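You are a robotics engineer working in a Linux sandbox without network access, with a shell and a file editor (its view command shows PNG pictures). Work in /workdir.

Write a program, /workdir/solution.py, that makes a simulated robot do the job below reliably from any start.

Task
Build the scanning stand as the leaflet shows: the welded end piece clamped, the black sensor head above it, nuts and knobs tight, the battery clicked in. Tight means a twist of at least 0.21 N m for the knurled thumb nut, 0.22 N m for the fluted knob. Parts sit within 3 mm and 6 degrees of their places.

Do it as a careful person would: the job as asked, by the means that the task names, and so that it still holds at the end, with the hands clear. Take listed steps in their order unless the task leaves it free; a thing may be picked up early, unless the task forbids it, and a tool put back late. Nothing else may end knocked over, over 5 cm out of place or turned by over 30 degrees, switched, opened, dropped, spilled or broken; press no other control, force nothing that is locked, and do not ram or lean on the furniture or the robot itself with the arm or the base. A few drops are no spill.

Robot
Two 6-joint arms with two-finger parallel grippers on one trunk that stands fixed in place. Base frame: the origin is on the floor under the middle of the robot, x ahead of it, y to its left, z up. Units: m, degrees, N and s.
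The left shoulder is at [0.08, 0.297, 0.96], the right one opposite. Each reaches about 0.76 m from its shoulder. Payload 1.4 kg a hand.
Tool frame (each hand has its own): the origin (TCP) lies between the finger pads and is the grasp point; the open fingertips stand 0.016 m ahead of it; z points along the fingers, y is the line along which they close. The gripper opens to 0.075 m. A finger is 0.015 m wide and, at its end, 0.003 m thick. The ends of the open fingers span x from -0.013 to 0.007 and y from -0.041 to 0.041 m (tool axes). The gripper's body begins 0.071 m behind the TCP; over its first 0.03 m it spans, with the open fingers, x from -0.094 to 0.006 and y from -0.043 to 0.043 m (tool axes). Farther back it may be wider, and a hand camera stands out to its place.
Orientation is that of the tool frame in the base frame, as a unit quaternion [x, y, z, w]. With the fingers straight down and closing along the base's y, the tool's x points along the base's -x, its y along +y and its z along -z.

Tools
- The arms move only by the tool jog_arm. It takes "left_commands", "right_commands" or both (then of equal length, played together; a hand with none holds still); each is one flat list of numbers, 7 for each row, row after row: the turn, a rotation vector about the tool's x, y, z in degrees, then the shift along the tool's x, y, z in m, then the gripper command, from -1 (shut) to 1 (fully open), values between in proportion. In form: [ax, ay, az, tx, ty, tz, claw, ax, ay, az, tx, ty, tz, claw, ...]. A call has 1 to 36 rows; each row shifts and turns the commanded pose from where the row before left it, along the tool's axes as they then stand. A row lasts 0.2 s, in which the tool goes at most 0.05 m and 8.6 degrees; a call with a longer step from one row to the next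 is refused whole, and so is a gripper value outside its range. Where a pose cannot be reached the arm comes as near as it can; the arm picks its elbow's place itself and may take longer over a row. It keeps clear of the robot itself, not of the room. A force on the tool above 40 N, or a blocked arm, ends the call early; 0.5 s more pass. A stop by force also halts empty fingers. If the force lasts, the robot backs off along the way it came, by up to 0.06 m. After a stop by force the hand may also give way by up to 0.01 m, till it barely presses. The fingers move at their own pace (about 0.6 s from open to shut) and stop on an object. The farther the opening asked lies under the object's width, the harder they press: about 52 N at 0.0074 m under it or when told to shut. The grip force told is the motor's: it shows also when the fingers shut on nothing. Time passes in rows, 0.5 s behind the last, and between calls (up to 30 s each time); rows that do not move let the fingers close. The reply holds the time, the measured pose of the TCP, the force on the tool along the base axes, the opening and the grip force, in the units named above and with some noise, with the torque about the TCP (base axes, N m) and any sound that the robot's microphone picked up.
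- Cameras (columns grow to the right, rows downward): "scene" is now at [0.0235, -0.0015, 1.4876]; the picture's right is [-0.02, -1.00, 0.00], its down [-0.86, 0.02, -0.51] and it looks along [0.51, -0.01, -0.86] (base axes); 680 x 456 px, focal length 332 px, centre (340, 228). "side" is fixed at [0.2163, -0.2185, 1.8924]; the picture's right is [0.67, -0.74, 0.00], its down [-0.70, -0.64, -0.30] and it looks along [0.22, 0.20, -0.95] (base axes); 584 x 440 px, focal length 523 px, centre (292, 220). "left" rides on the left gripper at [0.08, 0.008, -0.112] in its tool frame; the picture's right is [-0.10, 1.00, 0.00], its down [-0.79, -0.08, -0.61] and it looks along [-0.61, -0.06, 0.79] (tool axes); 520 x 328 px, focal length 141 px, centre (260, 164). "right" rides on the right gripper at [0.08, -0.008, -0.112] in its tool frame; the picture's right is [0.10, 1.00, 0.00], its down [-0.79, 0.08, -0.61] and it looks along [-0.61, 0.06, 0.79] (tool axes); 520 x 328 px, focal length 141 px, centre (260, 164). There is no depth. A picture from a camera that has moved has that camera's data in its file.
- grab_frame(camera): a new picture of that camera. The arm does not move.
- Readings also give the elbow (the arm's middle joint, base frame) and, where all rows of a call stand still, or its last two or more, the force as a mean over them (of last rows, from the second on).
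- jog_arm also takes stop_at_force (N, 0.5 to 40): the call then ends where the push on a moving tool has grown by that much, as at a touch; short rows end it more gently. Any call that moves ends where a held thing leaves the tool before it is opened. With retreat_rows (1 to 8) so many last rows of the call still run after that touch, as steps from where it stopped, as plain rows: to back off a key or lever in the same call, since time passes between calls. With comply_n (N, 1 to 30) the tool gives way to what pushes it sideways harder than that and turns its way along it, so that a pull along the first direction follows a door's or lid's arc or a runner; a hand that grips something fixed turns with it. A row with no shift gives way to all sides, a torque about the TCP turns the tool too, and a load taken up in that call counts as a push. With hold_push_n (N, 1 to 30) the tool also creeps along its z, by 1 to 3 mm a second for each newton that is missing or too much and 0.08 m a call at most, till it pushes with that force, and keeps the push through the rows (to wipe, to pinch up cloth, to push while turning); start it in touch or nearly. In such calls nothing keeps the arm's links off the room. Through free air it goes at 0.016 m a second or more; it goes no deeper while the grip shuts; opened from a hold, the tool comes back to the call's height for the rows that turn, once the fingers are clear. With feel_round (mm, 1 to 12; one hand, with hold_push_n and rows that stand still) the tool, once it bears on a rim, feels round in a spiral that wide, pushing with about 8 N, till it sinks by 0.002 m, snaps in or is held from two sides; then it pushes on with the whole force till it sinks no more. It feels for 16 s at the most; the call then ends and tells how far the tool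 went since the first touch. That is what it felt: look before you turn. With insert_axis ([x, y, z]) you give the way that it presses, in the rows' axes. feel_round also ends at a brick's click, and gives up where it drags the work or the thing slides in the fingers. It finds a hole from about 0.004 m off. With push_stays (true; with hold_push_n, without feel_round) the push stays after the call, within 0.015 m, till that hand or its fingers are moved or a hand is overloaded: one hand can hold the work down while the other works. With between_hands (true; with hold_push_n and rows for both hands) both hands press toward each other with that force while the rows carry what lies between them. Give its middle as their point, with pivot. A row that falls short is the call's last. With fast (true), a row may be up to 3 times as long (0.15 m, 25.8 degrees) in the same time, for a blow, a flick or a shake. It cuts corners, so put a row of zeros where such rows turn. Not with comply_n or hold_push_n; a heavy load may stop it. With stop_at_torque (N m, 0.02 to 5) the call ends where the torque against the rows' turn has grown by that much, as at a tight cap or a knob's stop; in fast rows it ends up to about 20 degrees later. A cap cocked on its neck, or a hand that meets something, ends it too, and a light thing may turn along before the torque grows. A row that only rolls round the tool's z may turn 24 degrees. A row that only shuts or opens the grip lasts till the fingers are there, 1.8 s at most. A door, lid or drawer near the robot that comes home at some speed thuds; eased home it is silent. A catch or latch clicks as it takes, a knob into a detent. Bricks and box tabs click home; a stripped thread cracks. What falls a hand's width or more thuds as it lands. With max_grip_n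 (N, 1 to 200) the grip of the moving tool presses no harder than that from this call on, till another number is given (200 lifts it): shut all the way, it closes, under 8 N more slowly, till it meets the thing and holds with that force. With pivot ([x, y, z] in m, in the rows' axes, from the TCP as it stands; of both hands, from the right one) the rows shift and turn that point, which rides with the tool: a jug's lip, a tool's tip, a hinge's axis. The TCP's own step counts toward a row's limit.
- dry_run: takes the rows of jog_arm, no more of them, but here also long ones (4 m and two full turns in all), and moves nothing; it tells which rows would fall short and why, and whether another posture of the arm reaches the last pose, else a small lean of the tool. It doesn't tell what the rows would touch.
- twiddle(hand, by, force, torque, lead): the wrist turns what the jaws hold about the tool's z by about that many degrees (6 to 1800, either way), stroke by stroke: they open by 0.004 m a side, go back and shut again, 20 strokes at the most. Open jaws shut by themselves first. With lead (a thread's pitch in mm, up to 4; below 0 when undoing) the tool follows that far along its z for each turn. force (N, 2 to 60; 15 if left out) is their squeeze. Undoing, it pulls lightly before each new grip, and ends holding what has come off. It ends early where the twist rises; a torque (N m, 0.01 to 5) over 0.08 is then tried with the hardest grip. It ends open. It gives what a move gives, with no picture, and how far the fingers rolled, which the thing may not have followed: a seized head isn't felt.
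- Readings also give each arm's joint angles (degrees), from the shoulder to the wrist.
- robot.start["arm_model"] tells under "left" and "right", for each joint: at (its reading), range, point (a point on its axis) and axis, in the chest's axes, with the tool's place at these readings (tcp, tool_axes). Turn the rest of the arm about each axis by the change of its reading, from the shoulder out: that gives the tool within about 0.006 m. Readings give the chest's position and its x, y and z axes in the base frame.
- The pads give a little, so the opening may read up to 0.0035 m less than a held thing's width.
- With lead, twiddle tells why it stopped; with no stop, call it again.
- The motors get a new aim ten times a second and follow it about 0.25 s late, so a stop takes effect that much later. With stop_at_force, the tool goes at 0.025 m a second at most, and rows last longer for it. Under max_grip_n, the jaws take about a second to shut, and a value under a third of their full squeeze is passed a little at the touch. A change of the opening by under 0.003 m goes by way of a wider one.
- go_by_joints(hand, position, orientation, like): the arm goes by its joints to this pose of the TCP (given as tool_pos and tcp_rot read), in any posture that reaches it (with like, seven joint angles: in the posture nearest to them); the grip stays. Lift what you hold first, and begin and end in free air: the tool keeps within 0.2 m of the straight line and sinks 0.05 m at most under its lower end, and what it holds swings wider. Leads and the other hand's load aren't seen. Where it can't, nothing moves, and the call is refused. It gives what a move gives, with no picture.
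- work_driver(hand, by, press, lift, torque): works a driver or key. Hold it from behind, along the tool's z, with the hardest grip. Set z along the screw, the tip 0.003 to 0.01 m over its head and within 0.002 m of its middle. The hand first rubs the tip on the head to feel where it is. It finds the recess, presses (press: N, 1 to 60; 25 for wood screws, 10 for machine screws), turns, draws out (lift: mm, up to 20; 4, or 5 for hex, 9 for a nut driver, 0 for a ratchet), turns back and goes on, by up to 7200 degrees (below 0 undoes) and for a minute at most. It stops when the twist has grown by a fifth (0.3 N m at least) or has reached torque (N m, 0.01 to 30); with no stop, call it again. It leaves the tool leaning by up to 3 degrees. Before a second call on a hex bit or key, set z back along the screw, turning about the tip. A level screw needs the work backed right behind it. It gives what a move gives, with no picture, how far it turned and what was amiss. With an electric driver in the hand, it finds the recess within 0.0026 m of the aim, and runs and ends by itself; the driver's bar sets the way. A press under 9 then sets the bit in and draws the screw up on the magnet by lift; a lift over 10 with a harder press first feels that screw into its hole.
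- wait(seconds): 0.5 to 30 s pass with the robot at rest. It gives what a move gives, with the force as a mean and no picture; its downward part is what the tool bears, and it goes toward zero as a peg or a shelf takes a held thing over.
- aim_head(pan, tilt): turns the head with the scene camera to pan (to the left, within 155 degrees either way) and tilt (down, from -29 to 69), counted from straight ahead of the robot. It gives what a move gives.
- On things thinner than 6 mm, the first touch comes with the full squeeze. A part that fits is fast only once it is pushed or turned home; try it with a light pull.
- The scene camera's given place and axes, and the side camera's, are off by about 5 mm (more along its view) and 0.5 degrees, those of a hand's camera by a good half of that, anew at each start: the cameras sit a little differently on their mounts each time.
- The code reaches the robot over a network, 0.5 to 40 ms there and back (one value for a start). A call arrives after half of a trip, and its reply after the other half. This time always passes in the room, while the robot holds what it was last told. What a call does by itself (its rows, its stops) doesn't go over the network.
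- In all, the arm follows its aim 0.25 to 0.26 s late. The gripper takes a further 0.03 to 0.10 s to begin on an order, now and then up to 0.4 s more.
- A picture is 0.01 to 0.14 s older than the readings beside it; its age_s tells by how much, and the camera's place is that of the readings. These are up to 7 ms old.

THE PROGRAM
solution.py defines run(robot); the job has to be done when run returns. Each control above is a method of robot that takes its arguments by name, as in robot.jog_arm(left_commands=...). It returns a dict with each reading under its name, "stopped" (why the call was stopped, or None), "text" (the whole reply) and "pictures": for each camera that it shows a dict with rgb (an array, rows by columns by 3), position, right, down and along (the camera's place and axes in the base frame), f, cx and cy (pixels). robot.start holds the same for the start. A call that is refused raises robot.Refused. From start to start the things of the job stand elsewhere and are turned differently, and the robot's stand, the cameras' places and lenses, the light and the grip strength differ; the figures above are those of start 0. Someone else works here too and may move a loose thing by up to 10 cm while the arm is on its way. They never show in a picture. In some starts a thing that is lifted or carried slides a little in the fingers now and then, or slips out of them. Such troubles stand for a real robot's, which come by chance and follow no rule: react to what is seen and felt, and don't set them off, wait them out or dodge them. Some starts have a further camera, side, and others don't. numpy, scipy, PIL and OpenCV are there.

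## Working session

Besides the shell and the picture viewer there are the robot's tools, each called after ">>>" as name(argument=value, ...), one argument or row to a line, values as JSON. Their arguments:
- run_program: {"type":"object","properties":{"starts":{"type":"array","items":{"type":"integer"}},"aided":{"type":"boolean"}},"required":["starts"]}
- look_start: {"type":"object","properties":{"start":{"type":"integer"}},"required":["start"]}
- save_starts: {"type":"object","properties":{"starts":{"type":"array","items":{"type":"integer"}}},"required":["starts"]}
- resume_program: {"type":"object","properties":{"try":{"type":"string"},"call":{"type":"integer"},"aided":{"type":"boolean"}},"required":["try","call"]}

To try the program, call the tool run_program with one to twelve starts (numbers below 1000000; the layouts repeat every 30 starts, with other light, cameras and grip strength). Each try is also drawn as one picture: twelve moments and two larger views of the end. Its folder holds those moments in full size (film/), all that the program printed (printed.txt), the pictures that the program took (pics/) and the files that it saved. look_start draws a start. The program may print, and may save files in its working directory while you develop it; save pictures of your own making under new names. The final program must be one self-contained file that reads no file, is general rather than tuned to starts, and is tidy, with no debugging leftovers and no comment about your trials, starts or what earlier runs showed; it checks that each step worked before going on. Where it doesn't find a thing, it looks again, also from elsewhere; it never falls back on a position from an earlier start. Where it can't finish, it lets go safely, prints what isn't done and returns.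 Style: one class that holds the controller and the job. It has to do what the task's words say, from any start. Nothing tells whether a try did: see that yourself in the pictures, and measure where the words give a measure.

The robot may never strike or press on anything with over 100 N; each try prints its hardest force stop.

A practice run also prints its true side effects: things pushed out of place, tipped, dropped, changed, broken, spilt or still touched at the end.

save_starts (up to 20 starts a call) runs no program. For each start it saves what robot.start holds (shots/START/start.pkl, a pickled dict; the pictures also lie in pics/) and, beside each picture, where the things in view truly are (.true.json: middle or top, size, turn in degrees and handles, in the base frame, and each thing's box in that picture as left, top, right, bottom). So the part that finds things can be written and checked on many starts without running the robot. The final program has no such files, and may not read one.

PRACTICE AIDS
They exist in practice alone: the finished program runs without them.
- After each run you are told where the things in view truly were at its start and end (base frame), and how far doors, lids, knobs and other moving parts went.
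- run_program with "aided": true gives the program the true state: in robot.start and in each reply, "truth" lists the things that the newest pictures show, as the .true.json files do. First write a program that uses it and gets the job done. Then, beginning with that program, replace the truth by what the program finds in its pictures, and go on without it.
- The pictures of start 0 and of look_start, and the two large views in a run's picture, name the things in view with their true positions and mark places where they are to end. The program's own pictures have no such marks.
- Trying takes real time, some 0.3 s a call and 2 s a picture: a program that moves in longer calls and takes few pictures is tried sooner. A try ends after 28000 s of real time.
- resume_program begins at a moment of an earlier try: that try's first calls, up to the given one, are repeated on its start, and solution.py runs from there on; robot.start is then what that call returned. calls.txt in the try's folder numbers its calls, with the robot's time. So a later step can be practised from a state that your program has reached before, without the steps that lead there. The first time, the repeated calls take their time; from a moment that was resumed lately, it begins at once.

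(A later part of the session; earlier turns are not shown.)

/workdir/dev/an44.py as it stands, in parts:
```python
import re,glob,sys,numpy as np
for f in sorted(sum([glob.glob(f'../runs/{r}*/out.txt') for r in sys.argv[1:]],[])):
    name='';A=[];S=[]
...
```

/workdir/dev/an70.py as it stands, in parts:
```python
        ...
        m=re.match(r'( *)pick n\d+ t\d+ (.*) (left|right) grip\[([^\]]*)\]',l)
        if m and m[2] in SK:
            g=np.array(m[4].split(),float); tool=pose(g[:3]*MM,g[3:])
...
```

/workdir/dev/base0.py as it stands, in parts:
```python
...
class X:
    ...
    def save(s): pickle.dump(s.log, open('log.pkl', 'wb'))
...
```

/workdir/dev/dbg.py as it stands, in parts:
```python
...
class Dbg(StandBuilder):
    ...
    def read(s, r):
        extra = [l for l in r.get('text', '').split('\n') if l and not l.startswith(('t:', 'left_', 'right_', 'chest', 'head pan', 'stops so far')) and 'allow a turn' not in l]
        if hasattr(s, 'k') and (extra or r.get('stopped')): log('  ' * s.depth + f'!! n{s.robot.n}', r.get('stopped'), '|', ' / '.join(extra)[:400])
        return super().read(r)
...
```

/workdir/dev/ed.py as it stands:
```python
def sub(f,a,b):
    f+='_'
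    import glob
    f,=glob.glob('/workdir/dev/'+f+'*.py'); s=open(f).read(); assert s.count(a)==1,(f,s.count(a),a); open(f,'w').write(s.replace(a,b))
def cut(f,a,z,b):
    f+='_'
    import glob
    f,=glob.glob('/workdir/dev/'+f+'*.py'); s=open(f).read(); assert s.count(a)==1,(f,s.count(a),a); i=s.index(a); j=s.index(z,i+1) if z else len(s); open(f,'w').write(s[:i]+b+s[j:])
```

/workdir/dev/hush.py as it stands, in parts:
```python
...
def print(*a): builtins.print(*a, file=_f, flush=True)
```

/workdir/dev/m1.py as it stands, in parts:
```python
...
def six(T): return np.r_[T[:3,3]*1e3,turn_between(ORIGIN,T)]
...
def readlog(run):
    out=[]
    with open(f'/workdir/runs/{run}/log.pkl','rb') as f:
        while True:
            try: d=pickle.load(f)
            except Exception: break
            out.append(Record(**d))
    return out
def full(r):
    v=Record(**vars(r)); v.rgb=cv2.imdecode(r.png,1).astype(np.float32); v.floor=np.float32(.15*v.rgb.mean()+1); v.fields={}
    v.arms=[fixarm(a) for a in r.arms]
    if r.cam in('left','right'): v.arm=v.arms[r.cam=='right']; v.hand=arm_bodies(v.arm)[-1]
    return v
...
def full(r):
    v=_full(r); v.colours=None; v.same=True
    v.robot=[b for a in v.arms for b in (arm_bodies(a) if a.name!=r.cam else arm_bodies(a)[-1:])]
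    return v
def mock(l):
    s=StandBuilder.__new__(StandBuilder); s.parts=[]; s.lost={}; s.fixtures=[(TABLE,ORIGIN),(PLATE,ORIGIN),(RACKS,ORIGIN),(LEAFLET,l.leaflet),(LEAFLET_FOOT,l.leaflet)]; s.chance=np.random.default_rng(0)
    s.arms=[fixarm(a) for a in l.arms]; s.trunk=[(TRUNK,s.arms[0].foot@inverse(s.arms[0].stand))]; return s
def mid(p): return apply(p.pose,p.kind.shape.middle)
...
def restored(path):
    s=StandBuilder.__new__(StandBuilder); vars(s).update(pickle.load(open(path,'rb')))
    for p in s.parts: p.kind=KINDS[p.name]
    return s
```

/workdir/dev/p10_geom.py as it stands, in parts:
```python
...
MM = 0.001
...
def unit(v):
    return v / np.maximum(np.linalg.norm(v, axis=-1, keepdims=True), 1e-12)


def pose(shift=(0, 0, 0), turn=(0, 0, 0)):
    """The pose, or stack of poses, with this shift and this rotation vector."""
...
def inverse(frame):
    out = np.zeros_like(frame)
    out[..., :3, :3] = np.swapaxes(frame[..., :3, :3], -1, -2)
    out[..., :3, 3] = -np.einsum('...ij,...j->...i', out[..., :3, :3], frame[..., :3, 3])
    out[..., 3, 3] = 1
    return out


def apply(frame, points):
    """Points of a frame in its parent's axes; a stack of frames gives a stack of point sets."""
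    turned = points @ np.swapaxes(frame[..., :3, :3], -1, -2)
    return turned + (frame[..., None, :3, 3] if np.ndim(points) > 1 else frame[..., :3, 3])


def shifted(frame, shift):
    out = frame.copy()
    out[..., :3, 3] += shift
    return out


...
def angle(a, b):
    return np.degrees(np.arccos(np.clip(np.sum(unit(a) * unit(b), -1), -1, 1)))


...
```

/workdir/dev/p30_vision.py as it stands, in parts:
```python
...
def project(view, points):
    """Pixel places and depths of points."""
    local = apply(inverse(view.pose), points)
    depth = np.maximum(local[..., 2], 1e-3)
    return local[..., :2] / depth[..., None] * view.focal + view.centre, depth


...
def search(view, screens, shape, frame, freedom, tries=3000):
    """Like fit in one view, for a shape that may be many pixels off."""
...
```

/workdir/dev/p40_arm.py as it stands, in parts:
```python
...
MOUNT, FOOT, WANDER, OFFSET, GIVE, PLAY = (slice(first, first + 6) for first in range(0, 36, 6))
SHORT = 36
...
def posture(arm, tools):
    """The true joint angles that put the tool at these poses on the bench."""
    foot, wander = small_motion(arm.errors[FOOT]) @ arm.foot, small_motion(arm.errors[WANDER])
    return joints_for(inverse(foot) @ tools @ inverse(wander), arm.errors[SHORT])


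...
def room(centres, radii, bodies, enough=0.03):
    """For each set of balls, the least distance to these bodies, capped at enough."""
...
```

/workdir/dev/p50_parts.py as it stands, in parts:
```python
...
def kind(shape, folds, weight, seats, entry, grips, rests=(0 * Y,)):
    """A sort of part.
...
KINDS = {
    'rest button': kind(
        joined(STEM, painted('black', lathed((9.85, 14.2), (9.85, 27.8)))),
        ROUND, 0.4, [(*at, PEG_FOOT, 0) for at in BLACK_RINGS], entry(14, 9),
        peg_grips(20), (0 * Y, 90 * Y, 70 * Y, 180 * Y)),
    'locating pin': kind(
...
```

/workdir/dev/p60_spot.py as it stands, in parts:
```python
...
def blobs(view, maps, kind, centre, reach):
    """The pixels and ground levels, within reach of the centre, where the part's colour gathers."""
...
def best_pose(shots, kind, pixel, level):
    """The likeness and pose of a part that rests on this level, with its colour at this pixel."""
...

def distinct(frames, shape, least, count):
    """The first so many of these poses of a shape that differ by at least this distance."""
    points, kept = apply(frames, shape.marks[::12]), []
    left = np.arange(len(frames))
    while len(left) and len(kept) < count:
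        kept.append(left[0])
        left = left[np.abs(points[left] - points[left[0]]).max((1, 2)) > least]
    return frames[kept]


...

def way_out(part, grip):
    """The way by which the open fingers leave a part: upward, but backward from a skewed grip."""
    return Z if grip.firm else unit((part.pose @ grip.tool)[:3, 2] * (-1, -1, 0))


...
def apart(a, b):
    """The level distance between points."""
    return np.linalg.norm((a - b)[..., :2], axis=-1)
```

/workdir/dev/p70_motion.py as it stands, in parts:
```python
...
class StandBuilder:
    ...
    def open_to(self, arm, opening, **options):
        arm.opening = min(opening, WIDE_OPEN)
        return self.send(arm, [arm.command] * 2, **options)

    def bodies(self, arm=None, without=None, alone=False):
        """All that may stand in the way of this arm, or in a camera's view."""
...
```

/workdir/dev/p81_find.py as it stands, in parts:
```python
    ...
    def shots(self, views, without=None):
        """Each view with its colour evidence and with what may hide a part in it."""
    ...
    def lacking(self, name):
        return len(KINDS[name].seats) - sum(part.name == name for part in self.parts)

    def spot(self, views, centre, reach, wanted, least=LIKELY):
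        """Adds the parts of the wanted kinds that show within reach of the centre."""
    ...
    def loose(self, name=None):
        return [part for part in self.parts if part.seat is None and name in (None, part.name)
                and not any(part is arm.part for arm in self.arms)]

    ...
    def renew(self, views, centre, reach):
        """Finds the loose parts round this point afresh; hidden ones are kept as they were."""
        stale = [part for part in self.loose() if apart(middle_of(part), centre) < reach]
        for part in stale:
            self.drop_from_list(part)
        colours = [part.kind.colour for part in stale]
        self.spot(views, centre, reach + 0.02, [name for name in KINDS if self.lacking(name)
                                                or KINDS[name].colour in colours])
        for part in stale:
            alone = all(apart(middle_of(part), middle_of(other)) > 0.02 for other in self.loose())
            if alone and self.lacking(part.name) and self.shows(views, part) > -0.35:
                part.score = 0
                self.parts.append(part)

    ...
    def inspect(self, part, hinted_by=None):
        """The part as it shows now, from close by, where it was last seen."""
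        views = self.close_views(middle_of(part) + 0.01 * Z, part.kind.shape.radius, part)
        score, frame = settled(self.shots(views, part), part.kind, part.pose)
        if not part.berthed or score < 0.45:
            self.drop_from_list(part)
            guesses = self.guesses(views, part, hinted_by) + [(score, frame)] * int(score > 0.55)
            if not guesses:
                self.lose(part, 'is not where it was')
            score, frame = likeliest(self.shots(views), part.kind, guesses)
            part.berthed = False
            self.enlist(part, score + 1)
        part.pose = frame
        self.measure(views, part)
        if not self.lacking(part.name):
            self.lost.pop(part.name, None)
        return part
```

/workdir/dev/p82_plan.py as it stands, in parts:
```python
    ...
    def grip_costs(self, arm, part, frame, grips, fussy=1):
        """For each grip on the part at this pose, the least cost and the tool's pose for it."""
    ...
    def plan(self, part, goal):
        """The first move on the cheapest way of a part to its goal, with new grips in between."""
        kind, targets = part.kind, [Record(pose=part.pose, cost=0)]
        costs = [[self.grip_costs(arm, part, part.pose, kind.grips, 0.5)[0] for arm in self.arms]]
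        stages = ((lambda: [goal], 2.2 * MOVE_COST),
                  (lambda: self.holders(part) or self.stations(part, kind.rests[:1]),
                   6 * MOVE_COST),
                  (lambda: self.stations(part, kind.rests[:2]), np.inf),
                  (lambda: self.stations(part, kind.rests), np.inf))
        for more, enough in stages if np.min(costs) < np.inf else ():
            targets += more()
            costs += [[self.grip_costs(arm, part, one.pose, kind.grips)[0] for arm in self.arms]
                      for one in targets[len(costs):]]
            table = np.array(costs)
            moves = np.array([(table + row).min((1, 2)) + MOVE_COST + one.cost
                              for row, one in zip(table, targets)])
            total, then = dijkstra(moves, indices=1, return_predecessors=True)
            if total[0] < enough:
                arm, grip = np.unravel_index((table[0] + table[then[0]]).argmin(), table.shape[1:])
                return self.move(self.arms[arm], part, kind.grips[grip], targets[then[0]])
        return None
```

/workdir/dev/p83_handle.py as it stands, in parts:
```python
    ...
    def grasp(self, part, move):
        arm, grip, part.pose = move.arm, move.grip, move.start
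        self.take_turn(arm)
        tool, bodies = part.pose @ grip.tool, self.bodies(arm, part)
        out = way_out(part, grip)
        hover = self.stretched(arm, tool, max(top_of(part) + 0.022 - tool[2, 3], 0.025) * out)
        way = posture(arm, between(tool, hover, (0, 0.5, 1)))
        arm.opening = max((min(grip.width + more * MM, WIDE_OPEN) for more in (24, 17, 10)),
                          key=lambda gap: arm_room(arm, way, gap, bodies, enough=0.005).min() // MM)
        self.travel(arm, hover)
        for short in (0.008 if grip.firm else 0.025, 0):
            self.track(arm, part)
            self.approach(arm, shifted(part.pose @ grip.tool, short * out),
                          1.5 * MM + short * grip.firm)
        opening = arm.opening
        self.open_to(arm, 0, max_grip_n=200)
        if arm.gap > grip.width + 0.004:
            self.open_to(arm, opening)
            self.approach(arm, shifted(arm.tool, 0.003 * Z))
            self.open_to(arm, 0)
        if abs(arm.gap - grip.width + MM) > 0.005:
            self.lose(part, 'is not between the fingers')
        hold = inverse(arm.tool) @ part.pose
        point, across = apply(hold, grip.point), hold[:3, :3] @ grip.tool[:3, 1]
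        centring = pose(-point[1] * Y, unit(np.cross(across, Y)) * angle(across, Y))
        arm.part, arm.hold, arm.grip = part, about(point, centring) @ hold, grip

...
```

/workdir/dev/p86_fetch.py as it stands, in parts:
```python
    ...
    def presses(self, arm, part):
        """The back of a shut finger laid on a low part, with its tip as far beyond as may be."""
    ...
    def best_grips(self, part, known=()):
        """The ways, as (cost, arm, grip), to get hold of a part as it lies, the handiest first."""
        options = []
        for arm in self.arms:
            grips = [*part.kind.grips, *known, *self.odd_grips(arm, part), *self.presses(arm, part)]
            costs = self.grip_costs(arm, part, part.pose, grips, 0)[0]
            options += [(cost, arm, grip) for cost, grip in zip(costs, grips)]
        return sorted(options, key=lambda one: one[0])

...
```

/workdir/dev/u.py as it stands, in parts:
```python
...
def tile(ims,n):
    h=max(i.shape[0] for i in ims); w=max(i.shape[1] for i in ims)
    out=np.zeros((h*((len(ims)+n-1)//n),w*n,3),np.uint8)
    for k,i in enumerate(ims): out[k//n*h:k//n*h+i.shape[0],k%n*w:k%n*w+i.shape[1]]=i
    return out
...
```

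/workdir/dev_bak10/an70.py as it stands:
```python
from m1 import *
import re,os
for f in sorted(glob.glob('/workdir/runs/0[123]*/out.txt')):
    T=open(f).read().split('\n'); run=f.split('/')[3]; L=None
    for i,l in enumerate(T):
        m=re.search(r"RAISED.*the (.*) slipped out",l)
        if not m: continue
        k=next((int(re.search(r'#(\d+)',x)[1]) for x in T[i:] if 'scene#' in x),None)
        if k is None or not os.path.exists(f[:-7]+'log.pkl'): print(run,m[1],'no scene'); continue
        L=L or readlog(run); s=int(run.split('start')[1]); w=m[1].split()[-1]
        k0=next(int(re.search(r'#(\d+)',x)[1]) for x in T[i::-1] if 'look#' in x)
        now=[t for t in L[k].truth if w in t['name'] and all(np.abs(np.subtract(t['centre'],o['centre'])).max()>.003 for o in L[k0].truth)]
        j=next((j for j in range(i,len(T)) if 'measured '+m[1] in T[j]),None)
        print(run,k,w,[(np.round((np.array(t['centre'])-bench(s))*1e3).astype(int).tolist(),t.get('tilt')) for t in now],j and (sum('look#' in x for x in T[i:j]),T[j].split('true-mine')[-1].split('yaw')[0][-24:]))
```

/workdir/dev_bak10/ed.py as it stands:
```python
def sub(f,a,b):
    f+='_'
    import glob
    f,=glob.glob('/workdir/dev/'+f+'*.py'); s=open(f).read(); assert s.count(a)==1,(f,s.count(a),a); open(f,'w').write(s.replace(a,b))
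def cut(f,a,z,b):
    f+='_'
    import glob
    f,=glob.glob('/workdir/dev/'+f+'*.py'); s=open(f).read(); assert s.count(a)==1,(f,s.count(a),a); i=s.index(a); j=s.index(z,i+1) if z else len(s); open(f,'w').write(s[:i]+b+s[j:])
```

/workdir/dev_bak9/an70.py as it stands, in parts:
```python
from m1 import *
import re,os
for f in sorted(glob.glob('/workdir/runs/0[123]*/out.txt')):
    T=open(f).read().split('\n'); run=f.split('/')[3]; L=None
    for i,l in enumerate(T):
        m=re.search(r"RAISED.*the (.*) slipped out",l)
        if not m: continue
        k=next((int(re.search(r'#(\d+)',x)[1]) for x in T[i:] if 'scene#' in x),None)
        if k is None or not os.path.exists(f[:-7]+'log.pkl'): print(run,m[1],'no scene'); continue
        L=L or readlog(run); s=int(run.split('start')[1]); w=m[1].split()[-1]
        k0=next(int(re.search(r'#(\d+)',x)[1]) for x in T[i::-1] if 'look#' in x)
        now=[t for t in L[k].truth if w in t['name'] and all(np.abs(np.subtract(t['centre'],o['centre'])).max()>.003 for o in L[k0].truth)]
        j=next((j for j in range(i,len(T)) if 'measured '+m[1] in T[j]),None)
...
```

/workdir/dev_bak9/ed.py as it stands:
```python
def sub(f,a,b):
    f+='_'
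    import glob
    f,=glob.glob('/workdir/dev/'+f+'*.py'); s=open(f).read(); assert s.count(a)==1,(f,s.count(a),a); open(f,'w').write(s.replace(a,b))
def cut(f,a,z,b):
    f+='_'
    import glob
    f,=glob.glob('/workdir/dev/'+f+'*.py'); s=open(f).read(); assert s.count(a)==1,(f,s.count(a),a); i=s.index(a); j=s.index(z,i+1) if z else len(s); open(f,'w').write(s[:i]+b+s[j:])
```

```bash
cd /workdir/dev; sed -i "s/if m and m\[2\] in SK:/if m and m[2] in SK and any('measured '+m[2] in x for x in T[:i]):/" an70.py; PYTHONPATH=.:$PYTHONPATH python3 an70.py
```

```text
524
1 0 3.5 0 fetch 0 between [] slip 0
1 3.5 4.5 3 fetch 2 between [] slip 0
1 4.5 6 8 fetch 4 between [] slip 0
1 6 99 440 fetch 13 between [('028_start24', 'tton', 57), ('041_start96', ' nut', 0), ('043_start131', 'tton', 18), ('043_start131', 'tton', 27), ('043_start131', 'tton', 36), ('043_start131', 'tton', 36)] slip 6
0 0 3.5 13 fetch 0 between [('036_start63', 'tton', 56)] slip 0
0 3.5 4.5 8 fetch 4 between [('028_start24', 'tton', 62)] slip 1
0 4.5 6 38 fetch 7 between [] slip 0
0 6 99 14 fetch 1 between [] slip 0
('black sensor head', np.True_) 27 [ 1.30  1.35  1.56  1.70  1.90]
('fluted knob', np.False_) 1 [ 1.80  1.80  1.80  1.80  1.80]
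('fluted knob', np.True_) 1 [ 1.80  1.80  1.80  1.80  1.80]
('knurled thumb nut', np.True_) 83 [ 0.90  1.06  1.60  2.00  2.10]
('locating pin', np.True_) 66 [ 0.70  1.13  1.30  1.50  1.70]
('reference target', np.True_) 46 [ 0.60  0.78  1.15  1.50  2.10]
('rest button', np.False_) 8 [ 0.50  0.51  0.57  0.85  1.50]
('rest button', np.True_) 134 [ 1.10  1.10  1.30  1.60  2.00]
('sensor bridge', np.True_) 19 [ 1.40  1.47  1.68  1.90  2.10]
('square post', np.False_) 14 [ 0.70  0.73  0.80  0.90  1.10]
('square post', np.True_) 66 [ 0.60  0.70  0.80  1.10  2.20]
('strap clamp', np.True_) 111 [ 1.20  1.32  1.50  1.70  1.90]
('welded end piece', np.True_) 29 [ 1.00  1.06  1.10  1.40  1.70]
```

```bash
cd /workdir/dev; cat > /tmp/e.py <<'E'
from ed import *
sub('p60','''def way_out(part, grip):''','''def slippery(part, grip):
    """Whether the fingertips barely pass the middle of a round part, and may flick it away."""
    bite = 0.016 - apply(inverse(grip.tool), grip.point)[2]
    return part.kind.round and part.pose[2, 2] > 0.9 and bite < 0.004


def way_out(part, grip):''')
sub('p60','''def distinct(frames''','''def clashes(shape, frame, bodies):
    """Whether much of a shape at this pose would be inside these bodies."""
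    core = apply(frame, (shape.marks + shape.middle) / 2)
    return np.mean(room(core[:, None], 0, bodies) < -MM) > 0.55


def distinct(frames''')
sub('p81','''            if not guesses:
''','''            guesses = [one for one in guesses
                       if not clashes(part.kind.shape, one[1], self.bodies(alone=True))]
            if not guesses:
''')
sub('p82','''        costs = [[self.grip_costs(arm, part, part.pose, kind.grips, 0.5)[0] for arm in self.arms]]
''','''        costs = [np.where([slippery(part, grip) for grip in kind.grips], np.inf,
                          [self.grip_costs(arm, part, part.pose, kind.grips, 0.5)[0]
                           for arm in self.arms])]
''')
sub('p83','''self.open_to(arm, 0, max_grip_n=200)''','''self.open_to(arm, 0, max_grip_n=5 if slippery(part, grip) else 200)''')
sub('p86','''            options += [(cost, arm, grip) for cost, grip in zip(costs, grips)]
''','''            options += [(cost + 10 * slippery(part, grip), arm, grip)
                        for cost, grip in zip(costs, grips)]
''')
E
PYTHONPATH=. python3 /tmp/e.py; grep -n "marks" p20_shapes.py; cat > an71.py <<'E'
# share of core inside other bodies for each measured part
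exec(open('m1.py').read())
import re
G={}
for run in sorted(sum([glob.glob(f'/workdir/runs/{a}*') for a in sys.argv[1:]],[])):
    try: T=open(run+'/out.txt').read().split('\n')
    except OSError: continue
    run=run.split('/')[-1]; L=readlog(run); k=None
    for i,l in enumerate(T):
        m=re.match(r' *measured (.*?) \[([^\]]*)\] ([\d.]+)',l)
        if m:
            nx=[re.search(r'(look|scene)#(\d+)',x) for x in T[i:]]; nx=[int(x[2]) for x in nx if x]
            if not nx or nx[0]>=len(L): continue
            r=L[nx[0]]; P=np.array(m[2].split(),float); P=pose(P[:3]*MM,P[3:]); sh=KINDS[m[1]].shape
            B=mock(r).fixtures+[(KINDS[n].shape,F) for n,F,st in r.parts if not(n==m[1] and np.linalg.norm(apply(F,sh.middle)-apply(P,sh.middle))<.012)]
            core=apply(P,(sh.marks+sh.middle)/2); x=np.mean(room(core[:,None],0,B)<-MM)
            if x>.1: print(run,m[1],six(P)[:3],m[3],round(x,2))
E
PYTHONPATH=.:$PYTHONPATH python3 an71.py 036 037 038 039 040 041 043
```

```text
84:    shape.marks = shape.edges[::len(shape.edges) // 100 + 1, :3]
036_start63 strap clamp [  35.10  375.20    0.40] 2.7 0.12
036_start64 strap clamp [-19.10 378.40  -1.00] 2.4 0.32
036_start64 square post [ 226.70 -157.20   11.70] 2.1 1.0
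036_start64 square post [ 225.00 -156.90   11.50] 1.9 1.0
036_start64 square post [ 221.40 -157.60   13.70] 2.0 1.0
036_start64 square post [ 223.70 -156.50   11.70] 2.0 1.0
036_start64 square post [ 222.70 -157.00   12.50] 1.9 1.0
036_start64 square post [ 220.20 -155.70   11.10] 1.9 1.0
036_start64 square post [ 220.30 -156.30   12.10] 2.1 1.0
036_start64 square post [ 221.50 -156.20   11.90] 2.0 1.0
036_start64 square post [ 221.70 -156.90   12.40] 1.8 1.0
036_start64 square post [ 217.20 -156.30   12.80] 1.8 1.0
036_start64 square post [ 221.40 -155.60   10.60] 1.7 1.0
036_start64 square post [ 215.60 -155.50   12.00] 1.8 1.0
036_start64 square post [ 215.00 -155.80   12.40] 1.9 1.0
036_start64 square post [ 215.20 -155.60   12.10] 2.0 1.0
036_start71 rest button [-61.90  -0.20   7.00] 2.4 0.5
036_start76 strap clamp [  35.30  375.00    0.20] 2.7 0.11
036_start77 strap clamp [-18.70 375.50   0.10] 2.8 0.24
036_start86 strap clamp [  35.50  375.70    0.20] 2.5 0.24
041_start101 locating pin [ -62.30 -100.30    7.80] 2.4 0.14
041_start80 strap clamp [  35.50  375.10    0.10] 2.9 0.23
041_start82 strap clamp [-18.90 375.30   0.20] 2.7 0.23
041_start89 strap clamp [-18.40 374.50   0.10] 2.7 0.11
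041_start90 strap clamp [-18.70 376.00   0.20] 2.6 0.21
043_start131 fluted knob [114.50 291.10  -2.00] 1.5 0.83
```

```bash
cd /workdir/dev; rm -f ../v/*; cat > an72.py <<'E'
exec(open('m1.py').read())
import re
np.set_printoptions(precision=0)
run='043_start131'; T=open(f'/workdir/runs/{run}/out.txt').read().split('\n'); L=readlog(run); ims=[]
for i,l in enumerate(T):
    m=re.match(r' *inspect n(\d+) t\d+ (rest button|fluted knob)',l)
    if not m or int(m[1])>290: continue
    ks=[int(re.search(r'look#(\d+)',x)[1]) for x in T[i+1:i+3]]
    s=mock(L[ks[1]]); s.parts=[Record(name=n,kind=KINDS[n],pose=F,seat=st,score=1,berthed=False) for n,F,st in L[ks[1]].parts]
    V=[full(L[k]) for k in ks]
    p=min(s.loose(m[2]),key=lambda p:sum(angle(mid(p)-v.pose[:3,3],v.pose[:3,2]-.3*v.pose[:3,1]) for v in V))
    print(m[1],m[2],ks,mid(p)*1e3,'|',*[(q.name[-4:],*np.int32(mid(q)[:2]*1e3).tolist()) for q in s.parts if q.name in('rest button','fluted knob')])
    s.parts=[q for q in s.parts if apart(mid(q),mid(p))>.03 or q.kind.colour!='black']; sh=s.shots(V)
    for n in ('rest button','fluted knob'):
        for b in blobs(*sh[0][:2],KINDS[n],mid(p),.03)[:1]:
            sc,F=best_pose(sh,KINDS[n],*b); print('    ',n,f'{sc:.2f}',six(F))
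    if int(m[1]) in(77,91,99,127,160,272):
      for v in V:
        c=np.int32(project(v,mid(p))[0]); ims.append(cv2.resize(cv2.getRectSubPix(v.rgb,(90,90),tuple(map(float,c))),None,fx=3,fy=3,interpolation=cv2.INTER_CUBIC).clip(0,255).astype(np.uint8))
u.save('a',u.tile(ims,6))
E
PYTHONPATH=.:$PYTHONPATH python3 an72.py
```

```text
77 fluted knob [23, 24] [ 226. -652.   11.] | ('knob', 41, -267) ('tton', 113, -308) ('tton', -202, 234) ('tton', 48, 271) ('knob', 225, -651)
91 fluted knob [27, 28] [ 118.  292.   11.] | ('knob', 41, -267) ('tton', 113, -308) ('tton', -202, 234) ('tton', 48, 271) ('knob', 117, 292)
99 rest button [29, 30] [ 113. -308.   14.] | ('knob', 41, -267) ('tton', 113, -308) ('tton', -202, 234) ('tton', 48, 271) ('knob', 114, 291)
     rest button 0.37 [ 113. -317.   -0.    0.   -0.   -1.]
     fluted knob 1.71 [ 117. -309.   -0.   -0.    0.   -0.]
127 rest button [34, 35] [ 145. -309.   14.] | ('knob', 41, -267) ('tton', -202, 234) ('tton', 48, 271) ('knob', 114, 291) ('tton', 144, -308)
     rest button 0.63 [ 145. -318.   -1.    1.   -0.   -1.]
     fluted knob 1.61 [ 149. -311.   -0.   -0.    1.    0.]
133 rest button [36, 37] [ 143. -309.   17.] | ('knob', 41, -267) ('tton', -202, 234) ('tton', 48, 271) ('knob', 114, 291) ('tton', 143, -308)
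     rest button 0.58 [ 162. -327.    7.  -91.   20.  130.]
     fluted knob 1.62 [ 148. -314.    2.   -0.    0.   -0.]
160 rest button [41, 42] [ 184. -355.   14.] | ('knob', 41, -267) ('tton', -202, 234) ('tton', 48, 271) ('knob', 114, 291) ('tton', 183, -355)
     rest button 0.80 [ 188. -360.   -1.   -0.   -0.   -3.]
     fluted knob 1.21 [ 191. -361.    0.   -0.    1.    2.]
166 rest button [43, 44] [  49.  272.   14.] | ('knob', 41, -267) ('tton', -202, 234) ('tton', 48, 271) ('knob', 114, 291) ('tton', 188, -359)
     rest button 1.70 [ 50. 272.   1.  -1.  -1.  -0.]
     fluted knob 0.32 [ 56. 275.  -1.  -0.  -0.   5.]
211 rest button [52, 53] [-203.  234.   14.] | ('knob', 41, -267) ('tton', -202, 234) ('knob', 114, 291) ('tton', 188, -359) ('tton', 27, -50)
     rest button 1.62 [-204.  234.    1.    0.   -0.   -3.]
     fluted knob 0.38 [-197.  233.   -1.   -0.   -0.   -7.]
247 rest button [61, 62] [ 189. -360.   11.] | ('knob', 41, -267) ('knob', 114, 291) ('tton', 188, -359) ('tton', 27, -50) ('tton', 27, 50)
     rest button 0.95 [ 188. -359.    2.   -1.    0.    0.]
     fluted knob 1.10 [ 185. -359.    7.    4.   39.  -12.]
272 rest button [66, 67] [ 194. -366.    9.] | ('knob', 41, -267) ('knob', 114, 291) ('tton', 27, -50) ('tton', 27, 50) ('tton', 194, -365)
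     rest button 0.82 [ 205. -372.    7.  -76.   37.  109.]
     fluted knob 0.88 [ 191. -361.    0.   -0.    0.   -1.]
278 rest button [68, 69] [ 196. -361.   13.] | ('knob', 41, -267) ('knob', 114, 291) ('tton', 27, -50) ('tton', 27, 50) ('tton', 196, -360)
     rest button 0.95 [ 187. -363.   -1.    0.   -0.    0.]
     fluted knob 0.89 [ 191. -362.   -0.   -0.    0.   -1.]
```

View /workdir/v/a.png

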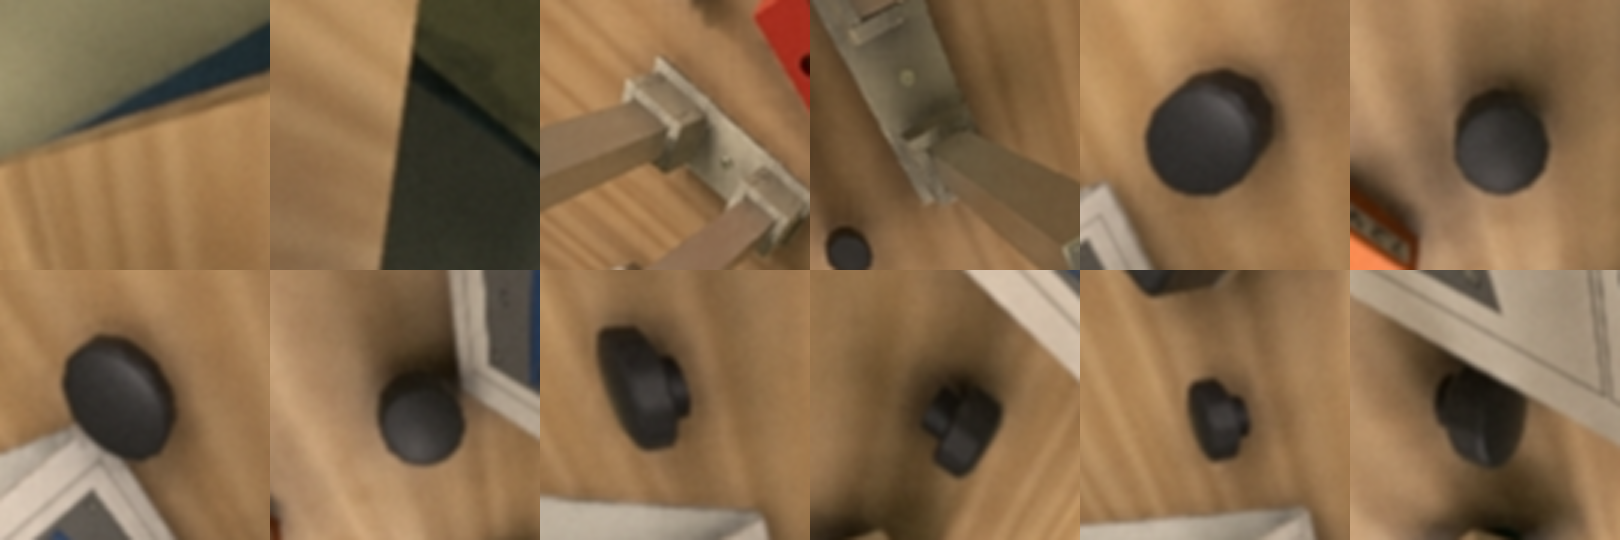

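```bash
cd /workdir/dev; cat > /tmp/e.py <<'E'
from ed import *
sub('p60','< -MM) > 0.55','< -MM) > 0.6')
sub('p81','''        colours = [part.kind.colour for part in stale]
        self.spot(views, centre, reach + 0.02, [name for name in KINDS if self.lacking(name)
                                                or KINDS[name].colour in colours])
''','''        colours = [KINDS[name].colour for name in KINDS if self.lacking(name)]
        self.spot(views, centre, reach + 0.02,
                  [name for name in KINDS
                   if self.lacking(name) or self.loose(name) and KINDS[name].colour in colours])
''')
E
PYTHONPATH=. python3 /tmp/e.py
cat > an73.py <<'E'
# replays the inspections of these runs, against what was measured then
exec(open('m1.py').read())
import re
np.set_printoptions(precision=1)
def one(run):
    T=open(run+'/out.txt').read().split('\n'); run=run.split('/')[-1]; L=readlog(run); out=[]
    for i,l in enumerate(T):
        m=re.match(r' *inspect n(\d+) t\d+ (.*?)( R)?$',l)
        if not m or not re.search(sys.argv[1],m[2]) or 'look#' not in T[i+2] or 'look#' not in T[i+1]: continue
        ks=[int(re.search(r'look#(\d+)',x)[1]) for x in T[i+1:i+3]]; name=m[2]
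        s=mock(L[ks[1]]); s.lost={}; s.parts=[Record(name=n,kind=KINDS[n],pose=F,seat=st,score=1.7,berthed=False) for n,F,st in L[ks[1]].parts]
        V=[full(L[k]) for k in ks]; s.close_views=lambda *a: V
        P=[p for p in s.loose(name)]
        if not P: continue
        p=min(P,key=lambda p:sum(angle(mid(p)-v.pose[:3,3],v.pose[:3,2]-.3*v.pose[:3,1]) for v in V))
        me=[x for x in T[i+3:i+5] if 'measured' in x]; c=np.zeros(3)
        if me: F=np.array(re.search(r'\[([^\]]*)\]',me[0])[1].split(),float); c=apply(pose(F[:3]*MM,F[3:]),p.kind.shape.middle)
        p.berthed=bool(me) and 'guesses' not in T[i+3]
        old=[(q.name,mid(q)) for q in s.parts]; t=time.time()
        try: p=s.inspect(p); e=(c-mid(p))*1e3
        except LookupError as x: e=c*1e3
        new=[(q.name,np.int32(mid(q)*1e3).tolist()) for q in s.parts if all(n!=q.name or apart(o,mid(q))>.02 for n,o in old)]
        out.append((name,run,m[1],e,new,round(time.time()-t,1)))
    return out
from multiprocessing import Pool
R=sum(Pool(2).map(one,sorted(sum([glob.glob(f'/workdir/runs/{a}*') for a in sys.argv[2:]],[])),1),[])
print(len(R),np.mean([r[-1] for r in R]))
for r in R:
    if np.linalg.norm(r[3])>3 or r[4]: print(*r)
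E
time OMP_NUM_THREADS=1 PYTHONPATH=.:$PYTHONPATH python3 an73.py 'button|pin|nut|knob|head' 043 041
```

```text
202 1.8425742574257422
fluted knob 041_start101 1267 [-75.4  42.0  -0.3] [] 1.6
rest button 041_start105 54 [-175.9  -71.0    2.6] [] 2.6
locating pin 041_start105 164 [-86.6 -13.3   0.3] [] 1.1
rest button 041_start80 176 [-143.2 -202.7  -11.7] [] 2.3
rest button 041_start80 183 [-273.2  -64.4   -1.6] [] 2.5
rest button 041_start82 146 [-99.7 -74.2   0.4] [] 2.1
rest button 041_start87 55 [-57.1 -29.8   0.3] [] 3.6
fluted knob 041_start89 959 [-108.9  -52.0    0.2] [] 1.9
knurled thumb nut 041_start94 493 [-39.9   1.9   0.1] [] 1.0
rest button 041_start97 87 [-24.0 -43.2   0.8] [] 2.9
fluted knob 043_start131 91 [ 114.5  291.1    9.0] [] 1.2
rest button 043_start131 99 [ 112.3 -306.6   13.7] [('fluted knob', [117, -309, 10])] 1.7
rest button 043_start131 127 [ 143.3 -308.9   17.0] [('fluted knob', [149, -310, 10])] 2.2
rest button 043_start131 133 [ 142.0 -318.7   13.0] [('fluted knob', [148, -313, 13])] 2.1
rest button 043_start131 160 [ 188.7 -359.6   11.1] [('fluted knob', [190, -361, 11])] 2.0
rest button 043_start131 247 [ 188.0 -358.1   15.8] [('fluted knob', [191, -360, 15])] 2.3
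rest button 043_start131 272 [ 196.5 -360.9   13.2] [('fluted knob', [191, -360, 11])] 2.3
rest button 043_start131 278 [ 186.8 -362.8   12.3] [('fluted knob', [191, -361, 10])] 3.3
real	3m20.065s
user	6m4.233s
sys	0m7.213s
```

```bash
cd /workdir; grep -v "^ *b \[" runs/041_start105/out.txt | grep -v "look#\|scene#\|hold \|guesses\|inspect ->" | grep -n -A22 "fit_part.*thumb nut 1" | cut -c1-200 | head -30; grep -l . runs/*_start{15,45,75}/printed.txt | while read f; do echo $f $(grep -c "no hand" $f) $(grep -c "Not done" $f); done; cat dev/p40_arm.py | sed -n 1,150p
```

```text
runs/028_start15/printed.txt 0 0
runs/036_start75/printed.txt 10 11
# ------------------------------------------------------------------- arms

AXES = (Z, Y, Y, Y, X, Z)
LINKS = pose([(0.02, 0, 0), (0, 0, 0.264), (0.245, 0, 0.06), (0, 0, -0.074), (0, 0, 0),
              (-0.044, 0, -0.1663)])
MASSES = [(1, 1.47, (0, 0, 0.13)), (2, 0.98, (0.12, 0, 0.055)), (3, 0.47, (0.055, 0, -0.055)),
          (4, 0.4, (0, 0, 0)), (5, 0.6, (0, 0, -0.055))]
ZERO_READINGS = np.array([0, 0, 90, 90, 90, 0])
STRAIGHT = -76.24
LOWEST = np.array([-140, -80, STRAIGHT + 8, -174, -84, -117])
HIGHEST = np.array([140, 115, 80, -4, 84, 117])
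RESERVE = np.array([2, 2, 6, 1.8, 3, 0.8])
FINGERS_DOWN = spin(Y, 180)
EYE = np.array([0.08, 0, -0.112])

# About how far each joint trails its command through friction, and its N m for each degree.
DRAG = np.array([0.27, 0.8, 0.6, 0.65, 0.35, 0.4])
STIFFNESS = np.radians([80, 80, 80, 10, 10, 10])

# What the readings may be off by: small motions of the camera on the hand, of the arm's foot and
# of the hand; the joints' offsets, their give for each N m and their play; and the loss of reach
# with the elbow nearly straight. USUAL holds the likeliest values and DOUBT their sigmas.
MOUNT, FOOT, WANDER, OFFSET, GIVE, PLAY = (slice(first, first + 6) for first in range(0, 36, 6))
SHORT = 36
USUAL = np.r_[np.zeros(24), (0, 0.05, 0.035, 0.5, 0.9, 0), (0.16, 0.05, 0, 0, 0.05, 0.05), 3 * MM]
DOUBT = np.r_[[3 * MM] * 3, [0.25] * 3, [10 * MM] * 3, [1.0] * 3, [0.8 * MM] * 3, [0.25] * 3,
              (1, 1, 1, 3, 2, 4), (0.01, 0.03, 0.03, 0.25, 0.4, 0.01), [0.06] * 6, 3 * MM]

UPPER_ARM, FOREARM = 0.264, np.hypot(0.245, 0.06)
BENDS = np.linspace(0, 175, 701)
SPANS = np.abs(UPPER_ARM + FOREARM * np.exp(1j * np.radians(BENDS)))


def straightness(bend):
    """How strongly an error of reach tells on the elbow; 1 at a bend of 20 degrees."""
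    lever = np.sin(np.radians(np.maximum(bend, 6) / 2))
    return 0.188 * lever / (lever ** 2 + 0.0025)


def chain(joints, short=0.0):
    """The poses of the six links and of the tool, in the axes of the arm's foot."""
    frames, frame = [], np.eye(4)
    for k in range(6):
        frames.append(frame @ spin(AXES[k], joints[..., k]))
        frame = frames[-1] @ LINKS[k]
        if k == 2:
            loss = np.asarray(short * straightness(joints[..., 2] - STRAIGHT) ** 2)[..., None]
            frame = shifted(frame, -loss * unit((frame - frames[1])[..., :3, 3]))
    return frames + [frame @ FINGERS_DOWN]


def joints_for(tool, short=0.0):
    """The joint angles for a tool pose in the foot's axes; out of reach the arm is straight."""
    wrist = apply(tool, np.array([-0.044, 0, -0.1663]))
    swing = heading(wrist)
    hand = (spin(Z, -swing) @ tool @ FINGERS_DOWN)[..., :3, :3]
    pitch = np.arctan2(hand[..., 0, 2], hand[..., 2, 2])
    out = np.hypot(wrist[..., 0], wrist[..., 1]) - 0.02 + 0.074 * np.sin(pitch)
    up = wrist[..., 2] + 0.074 * np.cos(pitch)
    spans = SPANS - short * straightness(BENDS) ** 2
    widest = np.argmax(spans)
    bend = np.radians(np.interp(-np.hypot(out, up), -spans[widest:], BENDS[widest:], left=0))
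    shoulder = np.arctan2(out, up) - np.angle(UPPER_ARM + FOREARM * np.exp(1j * bend))
    elbow = bend + np.radians(STRAIGHT)
    rest = [shoulder, elbow, pitch - shoulder - elbow, -np.arcsin(hand[..., 1, 2].clip(-1, 1)),
            np.arctan2(hand[..., 1, 0], hand[..., 1, 1])]
    return np.stack([swing, *np.degrees(rest)], -1)


def weight_torques(joints):
    frames, torques = chain(joints), np.zeros_like(joints)
    for link, mass, centre in MASSES:
        at = apply(frames[link], np.array(centre, float))
        for k in range(link + 1):
            moment = np.cross(at - frames[k][..., :3, 3], -9.81 * mass * Z)
            torques[..., k] += np.sum(moment * (frames[k][..., :3, :3] @ AXES[k]), -1)
    return torques


def strain(joints, point, force):
    """How far the command must lead the joints to exert a force at this point of the tool."""
    *frames, tool = chain(joints)
    torques = [np.sum(np.cross(apply(tool, point) - frame[..., :3, 3], force)
                      * (frame[..., :3, :3] @ axis), -1) for frame, axis in zip(frames, AXES)]
    return np.stack(torques, -1) / STIFFNESS


def joint_errors(errors, joints, sides):
    """By how much the joints truly stand off their readings, on these sides of their play."""
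    return (errors[..., OFFSET] + errors[..., GIVE] * weight_torques(joints)
            - errors[..., PLAY] * sides)


def true_tool(arm, errors):
    """Where the tool truly is on the bench, given these errors of the readings."""
    joints = arm.joints + joint_errors(errors, arm.joints, arm.sides)
    return (small_motion(errors[..., FOOT]) @ arm.foot @ chain(joints, errors[..., SHORT])[-1]
            @ small_motion(errors[..., WANDER]))


def true_chain(arm, joints):
    """The links and the tool on the bench, at these true joint angles."""
    foot = small_motion(arm.errors[FOOT]) @ arm.foot
    return foot @ np.array(chain(joints, arm.errors[SHORT]))


def posture(arm, tools):
    """The true joint angles that put the tool at these poses on the bench."""
    foot, wander = small_motion(arm.errors[FOOT]) @ arm.foot, small_motion(arm.errors[WANDER])
    return joints_for(inverse(foot) @ tools @ inverse(wander), arm.errors[SHORT])


def leeway(arm, joints):
    """How far the joint nearest to its limit is from it, be it truly or as it reads."""
    both = np.array([joints, joints - arm.errors[OFFSET]])
    return np.minimum(both - LOWEST, HIGHEST - both).min((0, -1))


# A finger from its tip to its root: z, the least x and the thickness.
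FINGER = np.array([(16, -5, 2.5), (10, -10, 3.2), (-8, -23, 6), (-34, -54, 16), (-52, -94, 23),
                   (-71, -94, 23)])


def finger_outline(gap):
    half = gap / 2 / MM
    line = [(6.5, half + 22.95, -50), (6.5, half + 16, -34), (6.5, half + 5.9, -8),
            (6.5, half + 2.57, 14.2), (6.5, half, 14.2), (-10.1, half, 10), (-24, half, -10),
            (-35.2, half, -28)]
    facing = np.array([0.6, 0, -0.8])
    return joined(*[drawn(np.array(line) * (1, s, 1), facing, closed=False) for s in SIDES])


@cache
def hand_shape(gap_mm):
    pieces = [solid(corners_of((-94, 8), (-50, 50), (-105, -68)), 50),
              lathed((34, -105), (34, -200), x=-44)]
    for s in SIDES:
        for section in (FINGER[:3], FINGER[2:]):
            pieces.append(solid(np.vstack([
                corners_of((x, 6.5), (s * gap_mm / 2, s * (gap_mm / 2 + thick)), (z,))
                for z, x, thick in section]), 50))
    return joined(*pieces)


@cache
def hand_balls(side, gap_mm):
    """Balls, as rows of place and radius in the tool's axes, that cover the hand and camera."""
    balls = [(x, y, -88, 23) for x in (-77, -44, -11) for y in (-33, 0, 33)]
    balls += [(-44, 0, z, 40) for z in (-125, -155, -185)] + [(84, 8 * side, -117, 21)]
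    balls += [(x, 4 * side, -120, 11) for x in (5, 22, 39, 56)]grep: runs/*_start45/printed.txt: No such file or directory
```

```bash
cd /workdir; grep -v "^ *b \[" runs/041_start105/out.txt | grep -v "look#\|scene#\|hold \|guesses\|inspect ->" | grep -B12 -m1 "no hand" | cut -c1-220; grep -v "^ *b \[" runs/028_start15/out.txt | grep  "drag n" | cut -c1-220;  cat dev/an68.py | head -30; sed -n 150,210p dev/p40_arm.py | head -36
```

```text
      sink n395 t597 left [  0.0  81.0  22.0   0.0  -0.0 -90.0]
  release n400 t602 left
  confirm n403 t605 left strap clamp
    sitting strap clamp True score 1.58 found 1.00/94 [-0.3  0.6 -0.8 -0.1  0.2 -0.5] true-mine [-0.0  0.0  0.5] yaw 90.0
CHECKPOINT 405 real 645 cpu 75
fit_part n405 t606 knurled thumb nut 0
  inspect n405 t606 knurled thumb nut
    measured knurled thumb nut [ 257.7  289.5    0.9    0.4   -0.4 -179.3] 2.9 true-mine [ 0.3 -0.5 -0.9] yaw 29.0
  plan n411 t617 knurled thumb nut target[  0.0 -84.0  56.5   0.0   0.0   0.0] seat 0
  fetch n411 t617 knurled thumb nut
    dragging -> R
    dragging -> R
    RAISED fetch RuntimeError('no hand can get at the knurled thumb nut') 
import an28,sys
from an28 import *
def wrap(n):
    f=getattr(StandBuilder,n)
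    def g(s,part,*a,**k):
        r=f(s,part,*a,**k)
        print(n,part.name,(mid(part)*1e3).round(),'->',r and (getattr(r,'name',None) and (r.name,(mid(r)*1e3).round()) or (round(float(r.cost),1), r.grip and round(float(r.grip.cost),1), r.cost<99 and (r.end[:3,3]*1e3).round())),flush=True); return r
    setattr(StandBuilder,n,g)
wrap('way_nearer')
exec(open('an28.py').read().split("if __name__=='__main__':")[1].replace('\n  ','\n'))
    balls += [(x, 4 * side, -120, 11) for x in (5, 22, 39, 56)]
    balls += [(-91, s * (gap_mm / 2 + y), -55.5, 5) for s in SIDES for y in (3, 20)]
    for z in (14, 9, 3, -4, -12, -22, -33, -45, -58):
        least, thick = (np.interp(-z, -FINGER[:, 0], FINGER[:, k]) for k in (1, 2))
        radius = thick / 2 + np.interp(-z, (-14, 20), (0.6, 3))
        count = int((6.5 - least - thick) / (1.6 * radius + 1)) + 2
        balls += [(x, s * (gap_mm + thick) / 2, z, radius) for s in SIDES
                  for x in np.linspace(least + thick / 2, 6.5 - thick / 2, count)]
    return np.array(balls) * MM


TRUNK = joined(box(496, 960, 0, 905, x=-57), lathed((70, 900), (70, 1550)),
               *[lathed((80, 900), (80, 1000), x=60, y=300 * s) for s in SIDES])
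LINK_BALLS = {2: np.array([(x, 0, 60, 42) for x in (50, 100, 150, 200, 245)]) * MM,
              3: np.array([(45, 0, -25, 42), (45, 0, -74, 45), (0, 0, -74, 42)]) * MM}
LINK_SHAPES = {1: joined(box(90, 100, -50, 310)), 2: joined(box(330, 90, -45, 100, x=120)),
               3: joined(box(130, 90, -115, 40, x=25)), 6: joined(box(100, 46, -134, -98, x=52))}


def arm_bodies(arm):
    """The arm's links and its hand as (shape, pose) bodies."""
    frames = true_chain(arm, arm.posture)
    return ([(shape, frames[link]) for link, shape in LINK_SHAPES.items()]
            + [(hand_shape(round(arm.gap / MM)), arm.tool)])


def arm_room(arm, joints, gap, bodies, load=np.zeros((0, 4)), enough=0.03):
    """The arm's distance from the bodies in these postures; load holds more balls on the hand."""
    frames = true_chain(arm, joints)
    balls = {**LINK_BALLS, 6: np.r_[hand_balls(arm.side, round(gap / MM)), load]}
    centres = [apply(frames[link], rows[:, :3]) for link, rows in balls.items()]
    radii = np.vstack(list(balls.values()))[:, 3]
    return room(np.concatenate(centres, -2), radii, bodies, enough)


def room(centres, radii, bodies, enough=0.03):
```

```bash
cd /workdir/dev; ls ../runs/041_start105/state* ../runs/036_start75/state* | tr '\n' ' ' | sed 's#../runs/##g' | cut -c1-900; echo; cat > an74.py <<'E'
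exec(open('m1.py').read())
np.set_printoptions(precision=1)
for f in sys.argv[1:]:
    s=restored('/workdir/runs/'+f); s.lost={}; a=s.arms[0]; print(f,a.errors[OFFSET],a.errors[SHORT]*1e3)
    p=max(s.loose('knurled thumb nut'),key=lambda p:mid(p)[0]); P=p.pose.copy(); w=unit((mid(p)-a.foot[:3,3])*(1,1,0))
    print([(q.name[-4:],np.int32(mid(q)*1e3).tolist()) for q in s.loose() if mid(q)[1]>.15])
    s.parts=[p]; fx=s.fixtures
    for name,F in(('all',fx),('table',fx[:1])):
      s.fixtures=F
      for d in (0,3,6,10,15,20,30):
        p.pose=shifted(P,-d*MM*w); G=s.presses(a,p); c=s.grip_costs(a,p,p.pose,G,0)[0]; k=np.argmin(c)
        print(name,d,round(c[k],1),G[k].cost,posture(a,p.pose@G[k].tool) if c[k]<99 else '')
E
PYTHONPATH=.:$PYTHONPATH python3 an74.py 041_start105/state405.pkl
```

```text
036_start75/state123.pkl 036_start75/state157.pkl 036_start75/state206.pkl 036_start75/state244.pkl 036_start75/state296.pkl 036_start75/state362.pkl 036_start75/state403.pkl 036_start75/state413.pkl 036_start75/state423.pkl 036_start75/state433.pkl 036_start75/state443.pkl 036_start75/state453.pkl 036_start75/state463.pkl 036_start75/state473.pkl 036_start75/state483.pkl 036_start75/state493.pkl 036_start75/state54.pkl 036_start75/state90.pkl 041_start105/state128.pkl 041_start105/state164.pkl 041_start105/state208.pkl 041_start105/state256.pkl 041_start105/state304.pkl 041_start105/state367.pkl 041_start105/state405.pkl 041_start105/state415.pkl 041_start105/state425.pkl 041_start105/state435.pkl 041_start105/state445.pkl 041_start105/state455.pkl 041_start105/state465.pkl 041_start105/state475.pkl 041_start105/state485.pkl 041_start105/state495.pkl 041_start105/state505.pkl 041_start1

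041_start105/state405.pkl [-0.2 -0.2 -0.1 -4.7 -1.0 -0.8] 7.6676720973408035
[('post', [112, 349, 90]), ('rget', [-167, 442, 27]), (' nut', [8, 485, 7]), (' nut', [256, 288, 8]), ('rget', [-42, 209, 28]), ('post', [112, 285, 90])]
all 0 inf 10.600000000000001 
all 3 inf 10.600000000000001 
all 6 inf 10.600000000000001 
all 10 inf 10.600000000000001 
all 15 19.0 17.4 [  4.7  84.4 -49.1 -94.5   5.9  82.7]
all 20 18.5 17.4 [  4.9  83.1 -48.2 -90.1   5.5  94.0]
all 30 16.9 15.8 [  4.8  83.7 -50.5 -86.4   5.4  94.2]
table 0 18.7 17.4 [   1.5   88.8  -48.5 -106.5   18.5   98.0]
table 3 18.1 15.8 [   1.4   93.8  -56.4 -105.7   18.8   97.4]
table 6 17.3 15.8 [   1.5   90.6  -51.8 -104.9   18.5   98.0]
table 10 17.1 15.8 [   0.8   88.4  -48.6 -105.0   -8.3  -93.5]
table 15 15.8 14.2 [   0.9   91.0  -53.5 -102.6   -8.4  -93.6]
table 20 14.9 13.0 [   1.5   91.5  -52.9 -104.8   18.5   98.1]
table 30 13.2 11.8 [   1.1   89.6  -51.8 -101.0   -8.5  -94.0]
```

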